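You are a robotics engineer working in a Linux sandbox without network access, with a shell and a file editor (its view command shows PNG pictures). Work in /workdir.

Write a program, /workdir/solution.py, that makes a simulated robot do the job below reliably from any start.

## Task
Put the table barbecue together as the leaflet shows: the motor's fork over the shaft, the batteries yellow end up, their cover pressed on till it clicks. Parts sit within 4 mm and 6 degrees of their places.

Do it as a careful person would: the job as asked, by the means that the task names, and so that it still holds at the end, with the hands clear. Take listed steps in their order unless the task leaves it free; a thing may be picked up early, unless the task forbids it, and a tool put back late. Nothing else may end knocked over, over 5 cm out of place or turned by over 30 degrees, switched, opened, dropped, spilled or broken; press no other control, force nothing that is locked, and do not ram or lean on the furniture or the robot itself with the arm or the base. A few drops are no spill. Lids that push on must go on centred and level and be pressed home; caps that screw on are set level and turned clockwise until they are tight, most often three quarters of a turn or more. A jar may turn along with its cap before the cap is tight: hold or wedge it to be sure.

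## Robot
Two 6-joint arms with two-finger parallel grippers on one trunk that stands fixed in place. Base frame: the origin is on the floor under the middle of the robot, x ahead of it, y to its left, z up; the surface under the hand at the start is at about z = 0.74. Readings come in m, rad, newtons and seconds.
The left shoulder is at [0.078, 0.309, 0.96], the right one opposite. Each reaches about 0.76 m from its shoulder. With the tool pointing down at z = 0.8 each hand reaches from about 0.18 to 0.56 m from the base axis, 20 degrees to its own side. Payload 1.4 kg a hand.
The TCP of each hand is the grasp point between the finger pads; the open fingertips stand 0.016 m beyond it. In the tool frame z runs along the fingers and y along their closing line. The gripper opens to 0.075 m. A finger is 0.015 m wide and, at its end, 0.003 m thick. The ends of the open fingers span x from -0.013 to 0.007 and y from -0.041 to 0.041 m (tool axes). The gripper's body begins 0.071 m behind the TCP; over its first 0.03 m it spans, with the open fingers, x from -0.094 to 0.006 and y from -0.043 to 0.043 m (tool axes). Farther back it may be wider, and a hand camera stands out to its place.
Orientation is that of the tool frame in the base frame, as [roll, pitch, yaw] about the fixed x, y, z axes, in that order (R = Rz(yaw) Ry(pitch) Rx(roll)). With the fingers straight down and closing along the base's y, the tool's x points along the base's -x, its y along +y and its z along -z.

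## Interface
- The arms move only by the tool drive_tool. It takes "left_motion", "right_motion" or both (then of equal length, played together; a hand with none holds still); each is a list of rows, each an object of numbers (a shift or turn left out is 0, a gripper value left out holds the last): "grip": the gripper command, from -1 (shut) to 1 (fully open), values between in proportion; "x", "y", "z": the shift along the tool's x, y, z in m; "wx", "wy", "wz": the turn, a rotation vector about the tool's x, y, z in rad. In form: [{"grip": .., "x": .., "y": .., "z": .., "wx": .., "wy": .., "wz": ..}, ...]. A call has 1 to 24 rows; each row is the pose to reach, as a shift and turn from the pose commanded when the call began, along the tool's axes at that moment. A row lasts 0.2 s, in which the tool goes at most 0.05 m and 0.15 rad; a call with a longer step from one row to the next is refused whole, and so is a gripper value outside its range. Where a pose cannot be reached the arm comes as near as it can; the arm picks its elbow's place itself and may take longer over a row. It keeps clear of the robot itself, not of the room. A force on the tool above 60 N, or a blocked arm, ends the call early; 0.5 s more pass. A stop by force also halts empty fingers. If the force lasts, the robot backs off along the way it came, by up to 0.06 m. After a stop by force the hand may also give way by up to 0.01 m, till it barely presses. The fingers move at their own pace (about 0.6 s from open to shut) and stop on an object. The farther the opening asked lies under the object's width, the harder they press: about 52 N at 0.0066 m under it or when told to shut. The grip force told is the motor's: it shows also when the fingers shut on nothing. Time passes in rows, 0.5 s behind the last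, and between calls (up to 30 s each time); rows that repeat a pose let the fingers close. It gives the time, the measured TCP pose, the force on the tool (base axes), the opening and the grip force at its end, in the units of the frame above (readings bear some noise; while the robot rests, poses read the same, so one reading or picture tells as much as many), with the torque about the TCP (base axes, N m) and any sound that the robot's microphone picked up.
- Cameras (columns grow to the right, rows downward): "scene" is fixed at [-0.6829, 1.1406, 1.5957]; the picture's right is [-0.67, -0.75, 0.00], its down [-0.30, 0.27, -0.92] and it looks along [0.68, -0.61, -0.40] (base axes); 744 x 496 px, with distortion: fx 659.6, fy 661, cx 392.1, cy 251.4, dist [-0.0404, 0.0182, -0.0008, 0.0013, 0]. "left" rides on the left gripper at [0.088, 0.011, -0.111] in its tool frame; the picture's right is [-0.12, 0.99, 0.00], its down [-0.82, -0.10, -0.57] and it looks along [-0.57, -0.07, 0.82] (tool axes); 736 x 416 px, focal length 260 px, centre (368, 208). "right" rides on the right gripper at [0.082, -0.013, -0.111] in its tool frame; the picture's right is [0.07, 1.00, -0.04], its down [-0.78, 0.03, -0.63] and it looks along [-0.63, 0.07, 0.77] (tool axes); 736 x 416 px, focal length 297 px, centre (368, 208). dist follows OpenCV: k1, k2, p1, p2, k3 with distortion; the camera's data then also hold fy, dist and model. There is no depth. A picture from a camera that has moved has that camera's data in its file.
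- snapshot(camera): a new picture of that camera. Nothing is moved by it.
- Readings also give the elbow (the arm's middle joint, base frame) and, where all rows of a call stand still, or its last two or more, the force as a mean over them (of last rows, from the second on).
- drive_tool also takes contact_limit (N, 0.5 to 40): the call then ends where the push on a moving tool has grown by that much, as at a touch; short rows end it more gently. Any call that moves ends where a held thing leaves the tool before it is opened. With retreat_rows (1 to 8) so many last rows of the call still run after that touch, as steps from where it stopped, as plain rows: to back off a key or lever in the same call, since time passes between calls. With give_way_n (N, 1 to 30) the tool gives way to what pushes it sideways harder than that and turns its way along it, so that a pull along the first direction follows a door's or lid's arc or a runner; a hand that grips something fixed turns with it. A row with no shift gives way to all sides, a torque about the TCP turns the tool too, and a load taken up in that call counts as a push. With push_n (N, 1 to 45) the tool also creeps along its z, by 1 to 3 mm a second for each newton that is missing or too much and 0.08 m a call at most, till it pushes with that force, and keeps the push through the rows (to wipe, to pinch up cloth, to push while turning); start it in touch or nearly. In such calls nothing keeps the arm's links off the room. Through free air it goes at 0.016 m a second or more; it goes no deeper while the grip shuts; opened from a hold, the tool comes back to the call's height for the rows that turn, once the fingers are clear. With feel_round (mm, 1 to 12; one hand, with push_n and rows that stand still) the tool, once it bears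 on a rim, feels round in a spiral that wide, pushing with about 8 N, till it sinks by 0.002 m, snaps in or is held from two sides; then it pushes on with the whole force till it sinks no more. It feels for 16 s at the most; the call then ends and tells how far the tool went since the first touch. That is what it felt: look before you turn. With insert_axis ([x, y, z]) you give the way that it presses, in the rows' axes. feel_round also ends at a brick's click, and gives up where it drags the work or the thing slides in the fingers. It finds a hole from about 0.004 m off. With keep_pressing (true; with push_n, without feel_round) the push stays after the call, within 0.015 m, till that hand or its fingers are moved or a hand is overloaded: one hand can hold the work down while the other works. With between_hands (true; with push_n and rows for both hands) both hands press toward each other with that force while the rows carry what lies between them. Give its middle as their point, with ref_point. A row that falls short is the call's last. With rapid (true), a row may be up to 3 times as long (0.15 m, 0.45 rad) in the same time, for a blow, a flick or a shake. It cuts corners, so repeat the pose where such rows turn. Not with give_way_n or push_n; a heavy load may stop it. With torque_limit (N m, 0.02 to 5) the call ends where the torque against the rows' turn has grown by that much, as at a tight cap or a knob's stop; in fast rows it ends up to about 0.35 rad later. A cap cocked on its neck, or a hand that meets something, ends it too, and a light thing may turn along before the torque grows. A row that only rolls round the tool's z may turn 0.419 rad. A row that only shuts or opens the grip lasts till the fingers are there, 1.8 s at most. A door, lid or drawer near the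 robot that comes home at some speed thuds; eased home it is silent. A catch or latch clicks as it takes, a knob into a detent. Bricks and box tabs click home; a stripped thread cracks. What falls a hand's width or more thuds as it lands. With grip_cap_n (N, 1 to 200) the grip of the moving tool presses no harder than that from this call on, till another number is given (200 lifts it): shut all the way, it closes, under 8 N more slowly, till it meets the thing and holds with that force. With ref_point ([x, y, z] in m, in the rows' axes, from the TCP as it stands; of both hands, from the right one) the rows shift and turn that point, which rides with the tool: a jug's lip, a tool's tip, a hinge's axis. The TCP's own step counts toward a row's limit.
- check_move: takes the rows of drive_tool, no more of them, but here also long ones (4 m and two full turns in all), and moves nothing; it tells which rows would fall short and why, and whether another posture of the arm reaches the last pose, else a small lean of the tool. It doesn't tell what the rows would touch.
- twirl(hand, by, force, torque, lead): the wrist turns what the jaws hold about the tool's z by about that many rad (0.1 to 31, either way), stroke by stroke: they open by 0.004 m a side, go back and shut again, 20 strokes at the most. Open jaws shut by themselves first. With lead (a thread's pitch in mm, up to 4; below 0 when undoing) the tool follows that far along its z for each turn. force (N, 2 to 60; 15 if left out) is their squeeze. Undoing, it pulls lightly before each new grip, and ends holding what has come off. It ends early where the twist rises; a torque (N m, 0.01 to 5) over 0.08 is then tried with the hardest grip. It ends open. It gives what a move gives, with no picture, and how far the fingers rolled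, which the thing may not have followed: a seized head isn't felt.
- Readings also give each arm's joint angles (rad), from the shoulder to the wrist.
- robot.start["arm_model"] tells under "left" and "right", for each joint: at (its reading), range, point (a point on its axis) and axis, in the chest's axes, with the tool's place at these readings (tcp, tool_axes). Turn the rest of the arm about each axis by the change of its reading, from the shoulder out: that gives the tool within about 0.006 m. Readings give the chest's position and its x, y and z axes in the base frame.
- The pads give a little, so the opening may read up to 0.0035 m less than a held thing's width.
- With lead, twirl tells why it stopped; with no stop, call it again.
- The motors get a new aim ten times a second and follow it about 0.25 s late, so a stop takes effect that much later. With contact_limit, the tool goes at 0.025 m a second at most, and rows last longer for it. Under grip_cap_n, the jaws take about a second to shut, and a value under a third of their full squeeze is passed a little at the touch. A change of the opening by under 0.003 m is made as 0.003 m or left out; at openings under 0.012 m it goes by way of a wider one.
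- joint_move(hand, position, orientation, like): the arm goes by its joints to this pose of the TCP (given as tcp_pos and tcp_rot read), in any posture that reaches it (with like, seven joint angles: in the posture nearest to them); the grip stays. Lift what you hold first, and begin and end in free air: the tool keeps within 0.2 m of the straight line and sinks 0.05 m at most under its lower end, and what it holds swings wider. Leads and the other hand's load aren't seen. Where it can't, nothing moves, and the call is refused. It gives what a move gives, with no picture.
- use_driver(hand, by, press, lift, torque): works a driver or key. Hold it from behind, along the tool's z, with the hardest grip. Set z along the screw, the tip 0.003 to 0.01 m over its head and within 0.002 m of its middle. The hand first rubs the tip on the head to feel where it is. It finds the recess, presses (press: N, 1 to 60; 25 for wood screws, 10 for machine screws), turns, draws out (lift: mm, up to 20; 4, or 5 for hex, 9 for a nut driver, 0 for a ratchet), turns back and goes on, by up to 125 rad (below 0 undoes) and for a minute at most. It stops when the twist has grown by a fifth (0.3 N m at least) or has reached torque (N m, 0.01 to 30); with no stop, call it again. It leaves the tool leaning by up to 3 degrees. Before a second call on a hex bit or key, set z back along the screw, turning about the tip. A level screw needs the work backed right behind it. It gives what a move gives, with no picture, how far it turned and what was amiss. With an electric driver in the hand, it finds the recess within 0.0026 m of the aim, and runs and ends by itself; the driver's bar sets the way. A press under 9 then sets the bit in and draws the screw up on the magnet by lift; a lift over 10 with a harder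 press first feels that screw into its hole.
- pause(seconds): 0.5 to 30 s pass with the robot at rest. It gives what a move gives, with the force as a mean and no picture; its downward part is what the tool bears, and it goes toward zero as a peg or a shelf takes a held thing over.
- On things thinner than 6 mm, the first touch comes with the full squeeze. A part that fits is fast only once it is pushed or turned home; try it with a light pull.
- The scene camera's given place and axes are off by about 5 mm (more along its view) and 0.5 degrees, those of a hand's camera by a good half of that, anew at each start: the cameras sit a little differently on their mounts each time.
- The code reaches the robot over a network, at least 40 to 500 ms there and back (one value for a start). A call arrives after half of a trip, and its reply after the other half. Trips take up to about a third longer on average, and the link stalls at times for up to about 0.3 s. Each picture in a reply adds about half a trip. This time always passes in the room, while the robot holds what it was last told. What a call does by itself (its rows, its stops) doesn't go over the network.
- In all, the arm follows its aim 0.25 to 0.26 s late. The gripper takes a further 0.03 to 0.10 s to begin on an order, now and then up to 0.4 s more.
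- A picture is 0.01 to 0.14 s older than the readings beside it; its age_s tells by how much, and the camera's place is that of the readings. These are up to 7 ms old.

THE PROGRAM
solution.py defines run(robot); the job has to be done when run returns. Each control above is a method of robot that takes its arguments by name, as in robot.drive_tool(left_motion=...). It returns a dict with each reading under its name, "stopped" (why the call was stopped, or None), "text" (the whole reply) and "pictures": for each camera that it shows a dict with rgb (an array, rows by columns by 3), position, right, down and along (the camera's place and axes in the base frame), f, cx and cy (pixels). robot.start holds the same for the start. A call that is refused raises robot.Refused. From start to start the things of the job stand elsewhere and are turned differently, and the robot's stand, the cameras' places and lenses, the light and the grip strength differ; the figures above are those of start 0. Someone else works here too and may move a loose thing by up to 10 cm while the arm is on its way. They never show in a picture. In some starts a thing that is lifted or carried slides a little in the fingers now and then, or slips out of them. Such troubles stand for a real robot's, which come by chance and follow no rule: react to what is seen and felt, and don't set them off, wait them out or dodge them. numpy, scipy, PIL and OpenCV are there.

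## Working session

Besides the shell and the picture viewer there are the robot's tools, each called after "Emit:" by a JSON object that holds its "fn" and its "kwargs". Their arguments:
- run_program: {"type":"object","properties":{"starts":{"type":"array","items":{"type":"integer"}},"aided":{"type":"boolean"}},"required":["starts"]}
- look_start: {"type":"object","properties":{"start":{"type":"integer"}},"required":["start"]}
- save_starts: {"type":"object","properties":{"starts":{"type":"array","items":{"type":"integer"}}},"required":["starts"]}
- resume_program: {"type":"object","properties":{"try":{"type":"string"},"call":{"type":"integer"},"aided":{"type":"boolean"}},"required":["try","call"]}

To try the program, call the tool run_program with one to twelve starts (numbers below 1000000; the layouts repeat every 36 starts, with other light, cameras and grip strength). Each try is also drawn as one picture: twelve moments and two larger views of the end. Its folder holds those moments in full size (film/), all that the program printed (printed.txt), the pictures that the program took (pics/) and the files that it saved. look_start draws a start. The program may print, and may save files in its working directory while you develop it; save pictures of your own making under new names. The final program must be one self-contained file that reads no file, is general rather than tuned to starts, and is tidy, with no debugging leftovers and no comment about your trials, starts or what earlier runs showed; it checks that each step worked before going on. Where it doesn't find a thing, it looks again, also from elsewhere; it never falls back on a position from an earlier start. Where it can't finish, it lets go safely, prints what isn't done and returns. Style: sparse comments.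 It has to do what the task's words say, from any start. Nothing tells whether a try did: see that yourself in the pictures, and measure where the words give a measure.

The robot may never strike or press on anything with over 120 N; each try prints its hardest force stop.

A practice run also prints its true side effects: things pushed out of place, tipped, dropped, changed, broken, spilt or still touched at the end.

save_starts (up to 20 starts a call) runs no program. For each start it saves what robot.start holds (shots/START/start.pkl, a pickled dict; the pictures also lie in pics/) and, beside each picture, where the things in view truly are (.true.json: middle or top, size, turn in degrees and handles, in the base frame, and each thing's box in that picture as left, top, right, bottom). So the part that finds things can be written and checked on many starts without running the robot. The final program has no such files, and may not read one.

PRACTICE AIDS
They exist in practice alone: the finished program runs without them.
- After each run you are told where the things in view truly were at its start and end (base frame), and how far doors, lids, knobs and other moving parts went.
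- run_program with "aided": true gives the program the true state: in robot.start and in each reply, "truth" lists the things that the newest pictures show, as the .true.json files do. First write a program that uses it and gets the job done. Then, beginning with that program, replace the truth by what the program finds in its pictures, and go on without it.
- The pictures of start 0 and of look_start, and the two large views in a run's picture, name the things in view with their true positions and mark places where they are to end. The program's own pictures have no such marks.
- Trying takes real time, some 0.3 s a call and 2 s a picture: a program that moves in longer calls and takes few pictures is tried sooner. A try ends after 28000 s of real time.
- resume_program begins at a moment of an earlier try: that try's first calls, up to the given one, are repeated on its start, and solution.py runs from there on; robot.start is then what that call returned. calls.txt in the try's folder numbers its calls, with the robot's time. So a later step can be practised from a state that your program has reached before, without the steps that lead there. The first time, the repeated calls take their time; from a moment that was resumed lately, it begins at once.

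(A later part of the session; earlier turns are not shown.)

```bash
cd /workdir && cat src/d_arm.py
```

```text
from b_parts import *  # build: drop
from c_view import *  # build: drop


# ---------------------------------------------------------------- what is known, and how well

class Belief:
    """One Kalman filter over the kit's size, the arms' faults and all poses."""

    def __init__(self):
        self.spread, self.members = np.zeros((0, 0)), []
        self.scale = 1.0
        self.span = self.join(self, [0.025])

    def join(self, member, deviations):
        first = len(self.spread)
        self.spread = block_diag(self.spread, np.diag(np.square(deviations)))
        self.members.append(member)
        return slice(first, len(self.spread))

    def correct(self, change):
        self.scale *= 1 + change[0]

    def fade(self, span, share, deviations):
        """Keeps a share of what is known about some states and adds new doubt."""
        self.spread[span] *= share
        self.spread[:, span] *= share
        self.spread[span, span] += np.diag(np.square(deviations))

    def update(self, slope, noise, information, pull):
        shared = self.spread @ slope.T
        gain = shared @ inv(np.eye(6) + information @ (slope @ shared + noise))
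        self.spread -= gain @ information @ shared.T
        self.spread = (self.spread + self.spread.T) / 2
        change = gain @ pull
        for member in self.members:
            member.correct(change[member.span])


class Frame:
    """An estimated pose, fixed to a parent frame or to the room."""

    def __init__(self, belief, parent, local, deviations):
        self.belief, self.parent, self.local = belief, parent, local
        self.span = belief.join(self, deviations)

    @property
    def at(self):
        return self.local if self.parent is None else self.parent.at @ self.local

    def correct(self, change):
        self.local = nudged(self.local, change)

    def slope(self):
        """How the pose in the room follows from the filter's states."""
        slope, axes = np.zeros((6, len(self.belief.spread))), np.eye(3)
        if self.parent is not None:
            axes = self.parent.at[:3, :3]
            slope = lever(axes @ self.local[:3, 3]) @ self.parent.slope()
        slope[:, self.span] += both(axes)
        return slope

    def attach(self, parent, at, deviations):
        self.parent, self.local = parent, inv(parent.at) @ at
        self.belief.fade(self.span, 0, deviations)

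    def loosen(self, deviations):
        self.belief.fade(self.span, 1, deviations)


class Thing(Frame):
    def __init__(self, kind, parent, local, deviations):
        super().__init__(parent.belief, parent, local, deviations)
        self.kind, self.fallen, self.tried = kind, False, []

    @property
    def body(self):
        """The shape, and the map from its nominal axes into the room."""
        return self.kind.shape, self.at @ pose(np.eye(3) * self.belief.scale)

    def rides_on(self, frame):
        return (frame in (self, self.parent)
                or isinstance(self.parent, Thing) and self.parent.rides_on(frame))


# ---------------------------------------------------------------- the arms

LIMITS = np.array([[-2.5, -1.535, -1.33, -3.106, -1.535, -2.059],
                   [2.5, 2.059, 1.483, -0.035, 1.535, 2.059]])
INNER_LIMITS = LIMITS + [[0.05, 0.05, 0.2, 0.05, 0.05, 0.03], [-0.03] * 6]
SHOULDER, UPPER_ARM = np.array([0.02, 0, 0]), np.array([0, 0, 0.264])
FOREARM, WRIST = np.array([0.245, 0, 0.06]), np.array([0, 0, -0.074])
HAND = np.array([0.044, 0, 0.1663])
WIDEST = 0.075
PAD = 0.0075  # from the TCP to the middle of the pads' ends

# Joint offsets and gains, sag, the foot's shift and tilt, the tool's, and a rest that drifts.
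DRIFT = sigmas(0.7, 0.7, 0.8, 0.15, 0.15, 0.15)
FAULTS = np.r_[0.02, 0.015, 0.02, 0.03, 0.03, 0.03, [0.005] * 6, 0.002, 0.003, 0.012, 0.012,
               0.007, 0.007, 0.004, 0.01, 0.01, 0.001, 0.001, 0.001, 0.005, 0.005, DRIFT]


def finger_sections():
    """Rings of corners along a finger, with its pad at y = 0."""
    rings = []
    for z, thick in ((15, 2.6), (-14.5, 6.3), (-52.6, 19.4), (-66, 19.4)):
        near, far = 6.3 + 0.067 * (15 - z), -7.3 - 0.667 * (15 - z)
        rings.append([(near, 0, z), (near, thick, z), (far, thick, z), (far, 0, z)])
    return np.array(rings)


def gripper_shape(width):
    body = box(-94, 8, -56, 56, -100, -63).corners
    solids = [Solid(body[:4], body[4:], np.zeros((0, 2, 4)))]
    for side in SIDES:
        rings = (finger_sections() + [0, width / MM / 2, 0]) * [1, side, 1]
        tip = [(rings[0, 0], rings[0, 3]), (rings[0, 0], rings[0, 1])]
        for k, (a, b) in enumerate(zip(rings, rings[1:])):
            edges = ([(a[1], b[1]), (a[3], b[3])] + tip)[:4 - 2 * k]
            solids.append(Solid(a, b, with_radius(np.reshape(edges, (-1, 2, 3)))))
    return Shape(solids, step=1.5)


def finger_balls():
    rings, balls = finger_sections()[::-1], []
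    for z in (14, 8, 2, -5, -13, -22, -32, -43, -55):
        near, far, thick = (np.interp(z, rings[:, 0, 2], values)
                            for values in (rings[:, 0, 0], rings[:, 2, 0], rings[:, 1, 1]))
        count = round((near - far) / (thick + 3))
        balls += [(x, thick / 2, z, thick / 2)
                  for x in np.linspace(far + thick / 2, near - thick / 2, max(count, 3))]
    return np.array(balls + [(-68, 9, -58, 10), (-86, 9, -64, 10)]) * MM


FINGER_BALLS = finger_balls()
HAND_BALLS = MM * np.array(
    [(x, y, -79, 18) for x in (-8, -32, -56, -80) for y in (-30, 0, 30)]
    + [(-44, 0, z, 35) for z in (-115, -155, -195)] + [(-85, 0, -112, 22)]
    + [(x, 0, -121, 9) for x in (5, 28, 50, 72)])


def camera_pose(picture):
    u, _, v = np.linalg.svd(np.c_[picture["right"], picture["down"], picture["along"]])
    return pose(u @ v, picture["position"])


class Arm:
    """One arm. `reading` and `command` are in the robot's own terms, `at` is the true pose."""

    def __init__(self, robot, belief, side):
        self.robot, self.belief, self.side = robot, belief, side
        self.foot = np.array([0.06, 0.3 if side == "left" else -0.3, 0.96])
        self.faults = np.zeros(len(FAULTS))
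        self.span = belief.join(self, FAULTS)
        self.angles, self.droop, self.miss = np.zeros((3, 6))
        self.held, self.held_width, self.clicked = None, 0, False
        self.note(robot.start)
        self.command = self.aim = self.reading
        self.in_step, self.finger_views = False, 0
        picture = robot.start["pictures"].get(side) or robot.snapshot(camera=side)["pictures"][side]
        self.mount = inv(self.reading) @ camera_pose(picture)
        self.camera = Frame(belief, self, self.mount, sigmas(3, 3, 3.5, 0.3, 0.3, 0.3))

    # kinematics

    def joints_for(self, readings):
        """Joint angles for tool poses, and how much room is left to the nearest limit."""
        wrist = readings[..., :3, 3] - readings[..., :3, :3] @ HAND - self.foot
        swing = np.arctan2(wrist[..., 1], wrist[..., 0])
        m = rz(-swing) @ readings[..., :3, :3] @ DOWN
        tip = np.arctan2(m[..., 0, 2], m[..., 2, 2])
        out = np.hypot(wrist[..., 0], wrist[..., 1]) - SHOULDER[0] - WRIST[2] * np.sin(tip)
        up = wrist[..., 2] - WRIST[2] * np.cos(tip)
        a, b, span = norm(UPPER_ARM), norm(FOREARM), np.hypot(out, up)
        bend = np.arccos(np.clip((span ** 2 - a * a - b * b) / (2 * a * b), -1, 1))
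        lean = np.arctan2(out, up) - np.arctan2(b * np.sin(bend), a + b * np.cos(bend))
        elbow = bend - np.arctan2(FOREARM[0], FOREARM[2])
        angles = np.stack([swing, lean, elbow, tip - lean - elbow,
                           -np.arcsin(m[..., 1, 2].clip(-1, 1)),
                           np.arctan2(m[..., 1, 0], m[..., 1, 1])], -1)
        spare = np.minimum(angles - LIMITS[0], LIMITS[1] - angles).min(-1)
        return angles, np.minimum(spare, 7 * (a + b - span))

    def links(self, angles):
        """The places of shoulder, elbow and both wrist joints, the joints' axes and the tool."""
        swing, tips = rz(angles[..., 0]), np.cumsum(angles[..., 1:4], -1)
        frames = [swing] + [swing @ ry(tips[..., k]) for k in range(3)]
        steps = [m @ link for m, link in zip(frames, (SHOULDER, UPPER_ARM, FOREARM, WRIST))]
        places = self.foot + np.cumsum(np.stack(steps, -2), -2)
        tool = frames[3] @ rx(angles[..., 4]) @ rz(angles[..., 5]) @ DOWN
        axes = np.stack([swing[..., 2]] + [swing[..., 1]] * 3 + [frames[3][..., 0], -tool[..., 2]], -2)
        return places, axes, pose(tool, places[..., 3, :] + tool @ HAND)

    def sensitivity(self, angles):
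        """The twist of the tool for one unit of each fault."""
        places, axes, tool = self.links(angles)
        foot = np.broadcast_to(self.foot, places[..., :1, :].shape)
        pivots = np.concatenate([foot, places, places[..., 3:, :]], -2)
        tcp, own = tool[..., None, :3, 3], tool[..., :3, :3].mT
        room = np.broadcast_to(np.eye(3), own.shape)

        def turning(axis, pivot):
            return np.concatenate([np.cross(axis, tcp - pivot), axis], -1)

        def sliding(axis):
            return np.concatenate([axis, 0 * axis], -1)

        masses = np.concatenate([(places[..., :2, :] + places[..., 1:3, :]) / 2, places[..., 3:, :],
                                 apply(tool, [[-0.044, 0, -0.11]])], -2)
        weights = np.triu(np.tile([11.8, 8.8, 7.8, 6.9], (4, 1)))
        moments = weights @ masses - weights.sum(1)[:, None] * places
        torques = (np.cross(UP, moments) * axes[..., 1:5, :]).sum(-1, keepdims=True)
        joints = turning(axes, pivots)
        return np.concatenate([joints, joints * angles[..., None], joints[..., 1:5, :] * torques,
                               sliding(room), turning(room[..., :2, :], foot),
                               sliding(own), turning(own[..., :2, :], tcp),
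                               sliding(room), turning(room, tcp)], -2).mT

    def reading_for(self, tools):
        readings = tools
        for _ in range(3):
            readings = nudged(tools, -self.sensitivity(self.joints_for(readings)[0]) @ self.faults)
        return readings

    def solve(self, tools):
        return self.joints_for(self.reading_for(tools))

    def hand_balls(self, width):
        """Balls that fill the hand, as rows of x, y, z and a radius in the tool's axes."""
        finger = FINGER_BALLS + [0, width / 2, 0, 0]
        camera = [[*apply(self.mount, [x, 0, -0.013]), 0.018] for x in (-0.01, 0.01)]
        return np.r_[finger, finger * [1, -1, 1, 1], HAND_BALLS, camera]

    def balls(self, angles, width):
        """Centres and radii of the balls of hand and forearm, and the true tool pose."""
        places, axes, tool = self.links(angles)
        tool, hand = nudged(tool, self.sensitivity(angles) @ self.faults), self.hand_balls(width)
        shares = np.linspace(0, 1, 6)[:, None]
        forearm = places[..., 1:2, :] * (1 - shares) + places[..., 2:3, :] * shares
        drive = places[..., 3:, :] + 0.07 * axes[..., 4:5, :]
        return (np.concatenate([apply(tool, hand[:, :3]), drive, forearm], -2),
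                np.r_[hand[:, 3], [0.045] * 7], tool)

    # as a member of the filter

    @property
    def at(self):
        return nudged(self.reading, self.effects @ self.faults)

    def correct(self, change):
        self.faults = self.faults + change

    def slope(self):
        slope = np.zeros((6, len(self.belief.spread)))
        slope[:, self.span] = self.effects
        return slope

    def stand_at(self, reading):
        angles = self.joints_for(reading)[0]
        kept = np.exp(-norm(angles - self.angles) / 0.8)
        self.belief.fade(slice(self.span.stop - 6, self.span.stop), kept,
                         DRIFT * np.sqrt(1 - kept ** 2))
        self.faults[-6:] *= kept
        self.reading, self.angles, self.effects = reading, angles, self.sensitivity(angles)

    # motion

    def note(self, reply):
        self.reply = reply
        axes = Rotation.from_euler("xyz", reply[f"{self.side}_tcp_rot"]).as_matrix()
        self.stand_at(pose(axes, reply[f"{self.side}_tcp_pos"]))
        self.width = reply[f"{self.side}_gripper_width"]
        self.force = np.array(reply[f"{self.side}_contact_force"])  # dev
        self.clicked |= any(sound in str(reply.get("heard")) for sound in ("snap", "click"))

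    def hold(self, thing):
        self.held, self.held_width, self.clicked = thing, self.width, False

    def drive(self, readings, opening=None):
        """Runs through poses, one a row."""
        for first in range(0, len(readings), 24):
            goals = np.asarray(readings[first:first + 24])
            rows = [dict(zip(("x", "y", "z", "wx", "wy", "wz"), row))
                    for row in twist_between(np.eye(4), inv(self.command) @ goals).tolist()]
            if opening is not None:
                rows[0]["grip"] = float(np.clip(2 * opening / WIDEST - 1, -1, 1))
            self.note(self.robot.drive_tool(**{f"{self.side}_motion": rows}))
            self.command = goals[-1]
            stopped = self.reply["stopped"] or "out of reach" in self.reply["text"]
            if stopped:
                self.command, self.in_step = self.reading, False
            if self.held and self.width < 0.4 * self.held_width:
                raise Lost(self.held)
            if stopped:
                raise Trouble(f"the {self.side} arm was stopped")

    def move(self, tool, step=0.012):
        """Goes straight to a true pose, and notes by how much it has missed it."""
        self.aim, wanted = tool, self.reading_for(tool)
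        way = twist_between(self.command, nudged(wanted, -self.droop))
        count = int(max(norm(way[:3]) / step, norm(way[3:]) / 0.08)) + 1
        shares = np.r_[np.arange(1, count), count - 0.25, count] / count
        self.drive(nudged(self.command, shares[:, None] * way))
        self.miss = twist_between(wanted, self.reading)

    def trim(self):
        """Lets later moves make up for the last miss, as far as it is more than mere scatter."""
        size = norm(self.miss[:3])
        self.droop = self.droop + self.miss * (0.3 + 0.55 * size ** 2 / (size ** 2 + 0.0015 ** 2))
        self.miss = np.zeros(6)

    def follow(self, path, pace):
        """Goes along a path of joint angles, starting and ending gently."""
        path, self.droop = np.r_[[self.joints_for(self.command)[0]], path[1:]], np.zeros(6)
        tools = self.links(path)[2]
        steps = twist_between(tools[:-1], tools[1:])
        rows = np.maximum(norm(steps[:, :3], axis=1) / 0.05, norm(steps[:, 3:], axis=1) / 0.15)
        done = np.r_[0, np.cumsum(rows + 1e-6)]
        count = int(done[-1] / pace) + 4
        speeds = np.minimum(np.minimum(np.arange(count) + 1, count - np.arange(count)) / 3, 1)
        wanted = np.cumsum(speeds) / speeds.sum() * done[-1]
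        angles = np.stack([np.interp(wanted, done, joint) for joint in path.T], -1)
        self.drive(self.links(angles)[2])
        self.miss = twist_between(self.command, self.reading)

    def fall_in_step(self):
        """After a stop the commanded pose is not known exactly; a joint move sets it anew."""
        try:
            self.note(self.robot.joint_move(
                hand=self.side, position=self.command[:3, 3].tolist(),
                orientation=Rotation.from_matrix(self.command[:3, :3]).as_euler("xyz").tolist(),
                like=self.reply[f"{self.side}_joint angles"]))
            self.in_step = True
        except self.robot.Refused:
            self.command = self.reading
        self.miss = twist_between(self.command, self.reading)

    def push(self, force):
        self.note(self.robot.drive_tool(**{f"{self.side}_motion": [{}] * 8}, push_n=force))
        self.command, self.in_step = self.reading, False

    def jaws(self, opening):
        self.drive([self.command] * 2, opening)
```

```bash
cd /workdir && cat src/e_room.py
```

```text
from d_arm import *  # build: drop


# ---------------------------------------------------------------- seeing and moving in the room

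TRUNK = Shape([box(-150, 148, -430, 430, 830, 897), box(-90, 50, -60, 60, 0, 1700)]
              + [rod((60, s * 300, 897), (60, s * 300, 1000), 52) for s in SIDES], step=100)
STANDING = sigmas(1, 1, 0.3, 0.15, 0.15, 1)
PUSHED = sigmas(7, 7, 0, 0, 0, 4)
JOLTED = sigmas(2, 2, 3, 2, 2, 2)
SLID = sigmas(3, 0.2, 3, 0.3, 5, 0.3)


class Room:
    """The things on the table as the cameras see them, and the arms among them."""

    def __init__(self, robot):
        self.robot, self.belief, self.things = robot, Belief(), []
        self.table = Frame(self.belief, None, shift(z=0.74), sigmas(0, 0, 8, 0, 0, 0))
        self.arms = [Arm(robot, self.belief, side) for side in HANDS]
        self.scene, self.unknown = None, 0.0

    @property
    def scale(self):
        return self.belief.scale

    @property
    def level(self):
        return self.table.at[2, 3]

    def other(self, arm):
        return self.arms[arm is self.arms[0]]

    def all(self, kind):
        return [thing for thing in self.things if thing.kind is kind]

    def add(self, kind, at, deviations):
        """Takes note of a thing on the table, and of what it holds if it is a rack."""
        thing = Thing(kind, self.table, inv(self.table.at) @ at, deviations)
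        self.things += [thing] + [Thing(part, thing, shift(*np.multiply(place, MM * self.scale)), loose)
                                  for part, place, loose in STOCK.get(kind, ())]
        return thing

    # seeing

    def look(self, arm=None):
        """A new picture from a hand, or from the scene camera, without the robot in it."""
        name = arm.side if arm else "scene"
        picture = self.robot.snapshot(camera=name)["pictures"][name]
        if arm:
            arm.stand_at(camera_pose(picture) @ inv(arm.mount))
        elif self.scene is None:
            self.scene = Frame(self.belief, None, camera_pose(picture), sigmas(8, 8, 8, .5, .5, .5))
        frame = arm.camera if arm else self.scene
        view = View(picture, frame.at)
        view.frame, view.reading = frame, arm and arm.reading
        if arm:
            gripper = gripper_shape(arm.width)
            if arm.finger_views < 4 and not arm.held:
                self.find_fingers(arm, view, gripper)
            for hull in gripper.hulls:
                view.blank(apply(arm.at, hull), 16 if hull[:, 2].max() < -0.05 else 3)
        for hull in TRUNK.hulls:
            view.blank(hull)
        for seen in [self.other(arm)] if arm else self.arms:
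            centres, radii, _ = seen.balls(seen.angles, seen.width)
            upper = np.linspace(*seen.links(seen.angles)[0][:2], 7)
            view.blank_balls(np.r_[centres, upper], np.r_[radii, [0.04] * 7] + 0.012)
        return view

    def find_fingers(self, arm, view, gripper):
        """The fingers' outline tells how the camera truly sits on the hand."""
        slope = arm.slope() - lever(arm.at[:3, 3] - view.eye) @ arm.camera.slope()
        noise = np.diag(sigmas(0.3, 0.3, 0.3, 0.3, 0.3, 0.3) ** 2)
        fit = fit_shape(view, gripper, arm.at, slope @ self.belief.spread @ slope.T + noise, 1)
        if fit.over(0.4):
            self.accept(view, arm, fit, slope, noise)
            arm.finger_views += 1

    def restored(self, view):
        """The view, with its camera placed by all that is known now."""
        if view.reading is not None:
            view.frame.parent.stand_at(view.reading)
        view.camera = view.frame.at
        return view

    def expect(self, view, thing):
        """How the thing's pose in the picture follows from the states, and the picture's noise."""
        self.restored(view)
        sight = thing.at[:3, 3] - view.eye
        slope = thing.slope() - lever(sight) @ view.frame.slope()
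        slope[:3, 0] -= sight
        blur = 0.1 * MM + 0.25 * norm(sight) / view.f
        return slope, np.diag([blur] * 3 + [blur / thing.kind.shape.extent] * 3) ** 2

    def accept(self, view, frame, fit, slope, noise):
        surprise = twist_between(frame.at, fit.at)
        noise = noise + np.diag(np.repeat(0.08 * norm(surprise.reshape(2, 3), axis=1), 3)) ** 2
        self.belief.update(slope, noise, fit.information, fit.information @ surprise + fit.pull)
        view.camera = view.frame.at

    def whole(self, thing, riders):
        into = inv(thing.body[1])
        return thing.kind.shape.joined([(t.kind.shape, into @ t.body[1]) for t in riders])

    def fit(self, view, thing, tries=20, doubt=np.zeros(6)):
        """Fits a thing, and with the trough the parts that sit snugly on it."""
        slope, noise = self.expect(view, thing)
        extra = both(thing.parent.at[:3, :3]) * doubt
        spread = slope @ self.belief.spread @ slope.T + noise + extra @ extra.T
        snug = [t for t in self.things
                if thing.kind is TROUGH and t.kind in (REST, MOTOR, COVER) and t.rides_on(thing)]
        others = [t.body for t in self.things if t is not thing and t not in snug]
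        return fit_shape(view, self.whole(thing, snug), thing.at, spread, self.scale, others, tries)

    def observe(self, view, thing, doubt=None, tries=20):
        """Corrects the belief by the thing's edges. With `doubt` it may have moved that far.
        Tells whether the thing was seen, or None if the picture cannot show it."""
        fit, plain = self.fit(view, thing, tries), thing.kind.plain
        if fit.length < 50:
            return None
        for widening, least in ((1, plain), (2.5, plain + 0.12)) if doubt is not None else ():
            moved = self.fit(view, thing, 100 if fit.score > 0.55 else 500, widening * doubt)
            if (moved.over(max(least, fit.score + 0.02 + 15 / fit.length))
                    and moved.evidence > 1.1 * fit.evidence):
                thing.loosen(widening * doubt)
                fit = moved
            if fit.over(plain):
                break
        if fit.over(plain):
            self.accept(view, thing, fit, *self.expect(view, thing))
        return fit.over(plain)

    def track(self, view, thing):
        """Observes a thing that may have moved a little, and first what it rests on."""
        doubt = SLID if thing.parent in self.arms else PUSHED + JOLTED * thing.fallen
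        if isinstance(thing.parent, Thing):
            self.track(view, thing.parent)
            doubt = JOLTED
        thing.loosen(0.05 * doubt)
        return self.observe(view, thing, doubt)

    def mind_twins(self, views, thing):
        """Turns a thing round in the belief if the pictures show it the other way round."""
        def evidence(view, local):
            thing.local = local
            if thing.kind is not BATTERY:
                return self.fit(view, thing).evidence
            ends = apply(thing.body[1], [[0, 0, 0.039], [0, 0, 0.008]])
            yellow = view.lab[view.index(self.restored(view).project(ends)[0])][:, 2]
            return (yellow[0] - yellow[1]) * view.shows(ends).all()

        doubted = thing.kind is BATTERY or thing.fallen
        choices = [thing.local @ twin for twin in [np.eye(4)] + thing.kind.twins
                   if doubted or twin[2, 2] > 0]
        if len(choices) > 1:
            gains = np.array([sum(evidence(view, local) for view in views) for local in choices])
            print('  twins', thing.kind.name, gains)  # dev
            gains[0] += 12
            thing.local = choices[gains.argmax()]

    # moving

    def gap(self, centres, radii, bodies):
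        """The least distance of each set of balls from the table and the bodies."""
        gaps = centres[..., 2] - self.level - self.unknown
        for shape, placement in bodies:
            gaps = np.minimum(gaps, shape.distance(apply(inv(placement), centres), radii + 0.025))
        return (gaps - radii).min(-1)

    def clearance(self, arm, angles, width, load=None, ignore=()):
        """For each posture, the least gap between the arm with its load and everything else."""
        centres, radii, tool = arm.balls(angles, width)
        own = np.arange(len(radii) - 7)
        least = (TRUNK.distance(centres, radii + 0.05) - radii)[..., own[:-2]].min(-1) - 0.022
        if load is not None:
            own = np.r_[own, len(radii) + np.arange(len(load))]
            centres = np.concatenate([centres, apply(tool, load)], -2)
            radii = np.r_[radii, np.zeros(len(load))]
        bodies = [t.body for t in self.things if t is not arm.held and t not in ignore]
        least = np.minimum(least, self.gap(centres, radii, bodies + [(TRUNK, np.eye(4))]))

        shoulder, elbow = np.split(arm.links(angles)[0][..., :2, :], 2, -2)
        offsets, along = centres[..., own, :] - shoulder, unit(elbow - shoulder)
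        nearest = (offsets * along).sum(-1, keepdims=True).clip(0, 0.264) * along
        return np.minimum(least, (norm(offsets - nearest, axis=-1) - radii[own] - 0.04).min(-1))

    def load_of(self, arm):
        return arm.held and apply(arm.held.local, arm.held.kind.shape.probes * self.scale)

    def gap_between_arms(self, arm, angles):
        def balls(one, at):
            centres, radii, tool = one.balls(at, one.width)
            big = (radii > 0.008) | (np.arange(len(radii)) % 6 == 0)
            load = np.zeros((0, 3)) if one.held is None else self.load_of(one)[::4]
            return (np.concatenate([centres[..., big, :], apply(tool, load)], -2),
                    np.r_[radii[big], np.full(len(load), 0.01)])

        other = self.other(arm)
        (a, ra), (b, rb) = balls(arm, angles), balls(other, other.angles)
        return (norm(a[..., None, :] - b, axis=-1) - ra[:, None] - rb).min((-1, -2))

    def detours(self, arm, goal):
        """Paths of joint angles to a pose: the straight one, then up, over and down, ever wider."""
        ends = np.array([arm.command, arm.reading_for(goal)])
        legs = arm.joints_for(shift(z=np.arange(0, 0.4, 0.0125)) @ ends[:, None])[0]
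        legs[:, 1:] = legs[:, 1:].clip(*INNER_LIMITS)
        level = np.rint((ends[:, 2, 3].max() - ends[:, 2, 3]) / 0.0125).astype(int)
        shapes = [((0, 0), 0)] + [(level + rise, 0) for rise in range(0, 16, 3)]
        chance = np.random.default_rng(0)
        for width in np.linspace(0.1, 0.6, 150):
            bulge = width * (chance.normal(size=6) - [0, 0.5, 0.8, 0, 0, 0])
            shapes.append((chance.integers(0, level + 10), bulge))
        for (up, down), bulge in shapes:
            first, last = legs[0, :up + 1], legs[1, :down + 1][::-1]
            count = int((np.abs(first[-1] - last[0]) + 3 * np.abs(bulge)).max() / 0.04) + 2
            share = np.linspace(0, 1, count)[1:-1, None]
            over = first[-1] + share * (last[0] - first[-1]) + np.sin(np.pi * share) * bulge
            path = np.r_[first, over.clip(*INNER_LIMITS), last]
            outward = ((arm.links(path)[0][:, 3] - arm.foot) * rz(path[:, 0])[..., 0]).sum(1)
            if outward.min() > min(0.09, *outward[[0, -1]]) - 0.01:
                yield path

    def route(self, arm, goal):
        """The first path that keeps clear of everything, or else the one that does so best."""
        best = -1, None
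        for path in self.detours(arm, goal):
            gaps = np.minimum(self.clearance(arm, path, arm.width, self.load_of(arm)),
                              self.gap_between_arms(arm, path) - 0.02)
            gone = np.r_[0, np.cumsum(norm(np.diff(path, axis=0), axis=1))]
            wanted = np.minimum(np.minimum(gaps[0] + 0.02 * gone, 0.02),
                                gaps[-1] + 0.02 * (gone[-1] - gone)) - 0.002
            share = ((gaps + 0.003) / (wanted.clip(0) + 0.003))[gaps < wanted].min(initial=1)
            if share > best[0]:
                best = share, path
            if share > 0.85:
                break
        if -1 < best[0] < 0.8: self.tight(arm, *best)  # dev
        return best[1] if best[0] > 0.45 else None

    def travel(self, arm, goal, opening=None):
        path = self.route(arm, goal)
        if path is None:
            raise Trouble(f"the {arm.side} arm finds no free way")
        arm.follow(path, pace=0.6 if arm.held else 0.85)
        if not arm.in_step or norm(arm.miss[:3]) > (0.012 if arm.held else 0.005):
            arm.fall_in_step()
        if opening is not None and abs(opening - arm.width) > 0.004:
            arm.jaws(opening)

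    def leanings(self, arm, tools):
        """The poses, leant ever more from or toward the shoulder."""
        leans = np.array([0, 0.05, -0.05, 0.1, -0.1, 0.2, -0.2, 0.35])
        axis = np.cross(tools[..., :3, 3] - arm.foot, UP)
        return nudged(tools, np.multiply.outer(leans, np.concatenate([0 * axis, unit(axis)], -1)))

    def within_reach(self, arm, tool):
        tools = self.leanings(arm, tool)
        return tools[np.argmax(arm.solve(tools)[1].clip(None, 0.01))]

    def stand_off(self, arm, tool, distance, opening):
        """A pose about that far behind the given one, in reach and with room for the jaws."""
        if distance < 0.01:
            return shift(z=distance) @ tool
        back, up = combinations(distance * np.array([1, 0.7, 0.4]), distance * np.arange(5) / 3)
        tools = self.leanings(arm, shift(z=up) @ tool @ shift(z=-back)).reshape(-1, 4, 4)
        angles, spare = arm.solve(tools)
        cost = (norm(twist_between(tools[0], tools) * np.repeat([1, 0.15], 3), axis=1)
                + 20 * (distance / 6 - self.clearance(arm, angles, opening)).clip(0)
                + 20 * (0.03 - spare).clip(0))
        return tools[cost.argmin()]

    def hover(self, arm, tool):
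        """Stands the open hand off from a pose, so that its camera sees what is there."""
        self.travel(arm, self.stand_off(arm, tool, 0.06, 0.065), 0.065)

    def park(self, arm):
        angles = np.array([np.sign(arm.foot[1]) * 0.7, 0.1, -0.1, -0.2, 0, 0])
        if np.abs(arm.angles - angles).max() > 0.25:
            self.travel(arm, arm.links(angles)[2])

    def visit(self, arm, target, heading, elevation, distance):
        """Brings a hand's camera to look at a point, as nearly as it can from the given side."""
        radial = np.arctan2(*(target - arm.foot)[1::-1])
        yaw, pitch, far = combinations(radial + np.arange(-2.1, 2.2, 0.3), np.arange(-0.3, 1.3, 0.2),
                                       (1, 1.25, 1.5, 2, 2.6, 3.4))
        axes = rz(yaw) @ ry(-pitch) @ DOWN
        sight = arm.mount[:3, :3] @ [0, np.sin(0.3), np.cos(0.3)]
        tools = pose(axes, target - axes @ arm.mount[:3, 3] - distance * far[:, None] * (axes @ sight))
        cost = norm(axes @ sight - rz(heading) @ ry(elevation)[:, 0], axis=1) + 0.6 * far
        angles, spare = arm.solve(tools)
        order = [k for k in np.argsort(cost) if spare[k] > 0.06][:60]
        free = (self.clearance(arm, angles[order], WIDEST, self.load_of(arm)) > 0.024) \
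            & (self.gap_between_arms(arm, angles[order]) > 0.045)
        if not free.any():
            raise Trouble(f"the {arm.side} camera has no place to look from")
        self.travel(arm, tools[order][free][0], None if arm.held else WIDEST)
        return self.look(arm)
```

```bash
cd /workdir && cat src/f_find.py
```

```text
from e_room import *  # build: drop


# ---------------------------------------------------------------- the table from above

CELL, MAP_CORNER, MAP_SIZE = 0.004, np.array([0.05, -0.95]), (260, 450)


def cells(points):
    whole = np.rint((points[..., :2] - MAP_CORNER) / CELL).astype(np.int32)
    return whole.clip(0, np.subtract(MAP_SIZE, 1))


def patch(image, points, value):
    cv2.fillConvexPoly(image, cv2.convexHull(cells(points)[:, ::-1].astype(np.int32)), value)


def least_on(image, poses, points):
    """For each pose, the map's least value under the points."""
    least = np.full(len(poses), np.inf)
    for point in points:
        least = np.minimum(least, image[tuple(cells(poses[:, :2, :3] @ point + poses[:, :2, 3]).T)])
    return least


def footprint(points, spacing=0.014):
    """The lowest of the points over each small square."""
    points = points[np.argsort(points[:, 2])]
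    return points[np.unique(np.rint(points[:, :2] / spacing), axis=0, return_index=True)[1]]


# ---------------------------------------------------------------- finding things

KIT = (TROUGH, SPIT_RACK, GRATE, REST_RACK, LEAFLET, MOTOR, GUARD, CRADLE, COVER, BATTERY, BATTERY)
LOOKOUTS = np.array([(-0.75, 0.1, -0.1, -0.12, 0, 0), (-0.65, 0.12, -0.1, -0.1, 0, 1.8),
                     (-0.35, 0.62, -0.75, -0.15, 0, 0), (-0.05, -0.03, 0.2, -0.08, 0, 0),
                     (0.3, 0.62, -0.75, -0.15, 0, 0), (0.85, 0.12, -0.1, -0.1, 0, -1.75)])


def distinct(poses, merits, shape, count):
    """The best of the poses, leaving out those that are much like a better one."""
    poses, chosen = poses[np.argsort(-merits)], []
    while len(poses) and len(chosen) < count:
        chosen.append(poses[0])
        poses = poses[norm(poses[:, :3, 3] - poses[0, :3, 3], axis=1)
                      + shape.extent * norm(poses[:, :3, :3] - poses[0, :3, :3], axis=(1, 2)) > 0.022]
    return np.array(chosen)


class Finder(Room):
    """Searches pictures for things whose places are not known."""

    def look_round(self, aside=0.0):
        """Pictures of the whole table, from both hands and the scene camera."""
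        views = []
        for arm in self.arms:
            self.park(self.other(arm))
            mirror = np.sign(arm.foot[1])
            for angles in (LOOKOUTS + [0, 0, 0, 0, 0, aside]) * [mirror, 1, 1, 1, 1, mirror]:
                self.travel(arm, arm.links(angles)[2], None if arm.held else 0.004)
                views.append(self.look(arm))
        return views + [self.look()]

    def look_at(self, target, distance, sides=(0.8, -0.8)):
        """Pictures of a place from several sides, by the hand that is nearer or empty."""
        arm = min(self.arms, key=lambda one: norm(target - one.foot) + 0.2 * bool(one.held))
        self.park(self.other(arm))
        radial = np.arctan2(*(target - arm.foot)[1::-1])
        return [self.visit(arm, target, radial + side, 1.0, distance) for side in sides]

    def unexplained(self, view, known):
        """The part of a picture that shows neither the robot nor one of the known things."""
        clear = self.restored(view).clear.copy()
        for thing in known:
            for hull in thing.kind.shape.hulls:
                view.blank(apply(thing.body[1], hull), 1)
        clear, view.clear = view.clear, clear
        return clear

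    def places(self, kind, lie=np.eye(4), centre=(0, 0), radius=2.0):
        """Level poses all over the table or a part of it, close enough for a search."""
        step = np.interp(kind.shape.extent, (0.03, 0.15, 0.2), (0.006, 0.012, 0.016))
        period = 2 * np.pi / (len(kind.turns) if abs(lie[2, 2]) > 0.9 else 1)
        x, y = combinations(np.arange(0.13, 1, step), np.arange(-0.95, 0.95, step))
        near = ((np.hypot(x - 0.06, np.abs(y) - 0.3) < 0.85)
                & (np.hypot(x - centre[0], y - centre[1]) < radius))
        spot, yaw = combinations(np.nonzero(near)[0], np.linspace(
            0, period, int(period * kind.shape.extent / step / 1.2) + 1, endpoint=False))
        return pose(rz(yaw), np.c_[x[spot], y[spot], 0 * yaw + self.level])

    def lying(self, lie):
        return pose(lie[:3, :3], lie[:3, 3] * self.scale)

    def landings(self, kind, centre, radius):
        """Poses that a fallen part may have come to rest in, on the table or on other things."""
        ground = np.zeros(MAP_SIZE, np.float32)
        hulls = [apply(thing.body[1], hull) for thing in self.things for hull in thing.kind.shape.hulls]
        for hull in sorted(hulls, key=lambda corners: corners[:, 2].max()):
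            patch(ground, hull, hull[:, 2].max() - self.level)
        slopes, poses = np.linspace(-1, 1, 41) ** 3 if kind.shape.extent > 0.1 else np.zeros(1), []
        for lie in map(self.lying, kind.lies):
            places = self.places(kind, lie, centre, radius)
            heights = np.full((len(places), len(slopes)), -1, np.float32)
            for point in footprint(apply(lie, kind.shape.probes * self.scale), 0.008):
                under = ground[tuple(cells(apply(places, [point])[:, 0]).T)]
                np.maximum(heights, under[:, None] + np.float32(point[0] * slopes - point[2]), heights)
            best = (heights + 0.004 * np.abs(slopes)).argmin(1)
            rise = heights[np.arange(len(best)), best]
            propped = shift(z=rise) @ places @ pose(ry(np.arctan(slopes[best])))
            poses.append(np.r_[places, propped[rise > 0.002]] @ lie)
        return np.concatenate(poses)

    def candidates(self, views, known, shape, poses, doubt, count):
        """The poses that the edges in the pictures speak for most, and how much."""
        masks = [self.unexplained(view, known) for view in views]

        def merits(poses):
            total, sight = sum(sweep(view, mask, shape, poses.reshape(-1, 4, 4), self.scale)
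                               for view, mask in zip(views, masks))
            return (total / np.sqrt(sight + 0.7)).reshape(poses.shape[:-2])

        def net(poses):
            """Lines that run on past a thing's ends are not its edges."""
            beyond = merits(poses @ shift(2 * shape.extent * np.array([[1], [-1]])))
            return merits(poses) - 0.8 * beyond.max(0).clip(0)

        rough = np.concatenate([merits(some) for some in np.array_split(poses, len(poses) // 10 ** 5 + 1)])
        poses = poses[np.argsort(-rough)[:8000]]
        poses = distinct(poses, net(poses), shape, 15 * count)
        for share in (2, 1):
            trials = nudged(poses[:, None], SCATTER[:40] * share * doubt)
            poses = trials[np.arange(len(poses)), merits(trials).argmax(1)]
        poses = distinct(poses, net(poses), shape, count)
        return zip(poses, net(poses))

    def trial_fit(self, view, shape, at, doubt, tries):
        """Fits a shape near a supposed pose, without believing anything yet."""
        slope = self.table.slope() - lever(at[:3, 3] - self.restored(view).eye) @ view.frame.slope()
        slope[:3, 0] -= at[:3, 3] - view.eye
        spread = slope @ self.belief.spread @ slope.T + np.diag(doubt ** 2)
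        return fit_shape(view, shape, at, spread, self.scale, [t.body for t in self.things], tries)

    def find(self, views, kind, shape, poses, fallen=False):
        """The pose that is borne out best by all the pictures, if it is borne out."""
        known, results = self.all(kind) if fallen else self.things, []
        doubt = np.repeat([0.002, 0.003 / shape.extent], 3) * [1, 1, fallen, fallen, fallen, 1]
        for at, merit in self.candidates(views, known, shape, poses, doubt, 20 if fallen else 10):
            probes = apply(at, shape.probes * self.scale)
            sizes = [view.shows(probes).mean() * view.f / norm(at[:3, 3] - view.eye) for view in views]
            fits = [self.trial_fit(views[k], shape, at, doubt, 20) for k in np.argsort(sizes)[-5:]]
            weights = np.sqrt([fit.length for fit in fits])
            shares = weights * [fit.score for fit in fits] / (weights.sum() + 4)
            at = nudged(at, twist_between(at, fits[shares.argmax()].at) * (doubt > 0))
            results.append((shares.sum() + 0.3 * merit, shares.sum(), at))
        self.results = results  # dev
        _, score, at = max(results, key=lambda result: result[0])
        print('  find', kind.name, at[:3, 3] * 1000, np.array(sorted([r[:2] for r in results])[::-1][:4]).ravel())  # dev
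        return at if score > kind.plain - 0.04 else None

    def confirm(self, views, thing, tries=40):
        probes = apply(thing.body[1], thing.kind.shape.probes)
        shares = np.array([self.restored(view).shows(probes).mean() for view in views])
        views = [views[k] for k in np.argsort(-shares) if shares[k] > 0.4]
        self.mind_twins([view for view in views if self.observe(view, thing, tries=tries)], thing)

    def find_trough(self, views):
        """The arms' faults are not known yet, so each picture is searched by itself."""
        poses = (shift(z=[[-0.03], [0], [0.03]]) @ self.places(TROUGH)).reshape(-1, 4, 4)
        fits = [(view, self.trial_fit(view, TROUGH.shape, at, PUSHED, 150)) for view in views
                for at, _ in self.candidates([view], [], TROUGH.shape, poses, PUSHED / 3, 3)]
        view, fit = max(fits, key=lambda one: one[1].score * one[1].length / (one[1].length + 500))
        if fit.over(TROUGH.plain):
            at = pose(rz(yaw_of(fit.at)), (*fit.at[:2, 3], self.level))
            trough = self.add(TROUGH, at, STANDING + 8 * PUSHED)
            self.accept(view, trough, fit, *self.expect(view, trough))
            self.confirm(views, trough, 300)
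        return fit.over(TROUGH.plain)

    def find_new(self, views, kind, fallen):
        shape = kind.shape.joined([(part.shape, shift(*np.multiply(place, MM)))
                                   for part, place, _ in STOCK.get(kind, ())])
        poses = self.landings(kind, (0, 0), 2) if fallen else self.places(kind)
        at = self.find(views, kind, shape, poses, fallen)
        if at is not None:
            thing = self.add(kind, at, STANDING + PUSHED + JOLTED * fallen)
            thing.fallen = fallen
            self.confirm(views, thing)
        return at is not None

    def survey(self):
        """Finds the whole kit. Where a thing does not show, it looks again from elsewhere."""
        asides = [0.2, -0.2]
        views = self.look_round()
        for kind in KIT:
            while not (self.find_trough(views) if kind is TROUGH else self.find_new(views, kind, False)
                       or not asides and len(kind.lies) > 1 and self.find_new(views, kind, True)):
                if kind is LEAFLET:
                    break
                if not asides:
                    raise Trouble(f"the {kind.name} is not to be found")
                note(f'again:{kind.name}')  # dev
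                views = views[-13:] + self.look_round(asides.pop())

    def search(self, thing):
        """Looks for a thing around where it was, and then all over the table."""
        group, kind = [t for t in self.things if t.rides_on(thing)], thing.kind
        shape, centre = self.whole(thing, [t for t in group if t is not thing]), thing.at[:3, 3]
        centre = np.r_[centre[:2], self.level + 0.03]
        for arm in self.arms:
            if arm.at[2, 3] < self.level + 0.2:
                self.travel(arm, self.within_reach(arm, shift(z=self.level + 0.21 - arm.at[2, 3]) @ arm.at))
        self.things = [t for t in self.things if t not in group]
        self.unknown = kind.shape.high[2] * (not thing.fallen)
        try:
            views = self.look_at(centre, 0.32, (0.8, 0, -0.8))
            for radius in (0.22, 2, 2):
                poses = (self.landings(kind, centre, min(radius, 0.6)) if thing.fallen
                         else self.places(kind, centre=centre, radius=radius))
                at = self.find(views, kind, shape, poses, thing.fallen)
                if at is not None:
                    break
                views = views[:3] + self.look_round(0.2 * (len(views) > 3))
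            else:
                raise Trouble(f"the {kind.name} is not to be found")
        finally:
            self.things, self.unknown = self.things + group, 0.0
        note(f'found{(twist_between(thing.at, at) / sigmas(1, 1, 1, 1, 1, 1)).round().astype(int)}')  # dev
        thing.attach(self.table, at, STANDING + PUSHED + 2 * JOLTED * thing.fallen)
        self.confirm(views, thing)
        if thing.fallen:
            thing.loosen(JOLTED)
            self.confirm(self.look_at(thing.at[:3, 3], 0.2), thing, 200)
```

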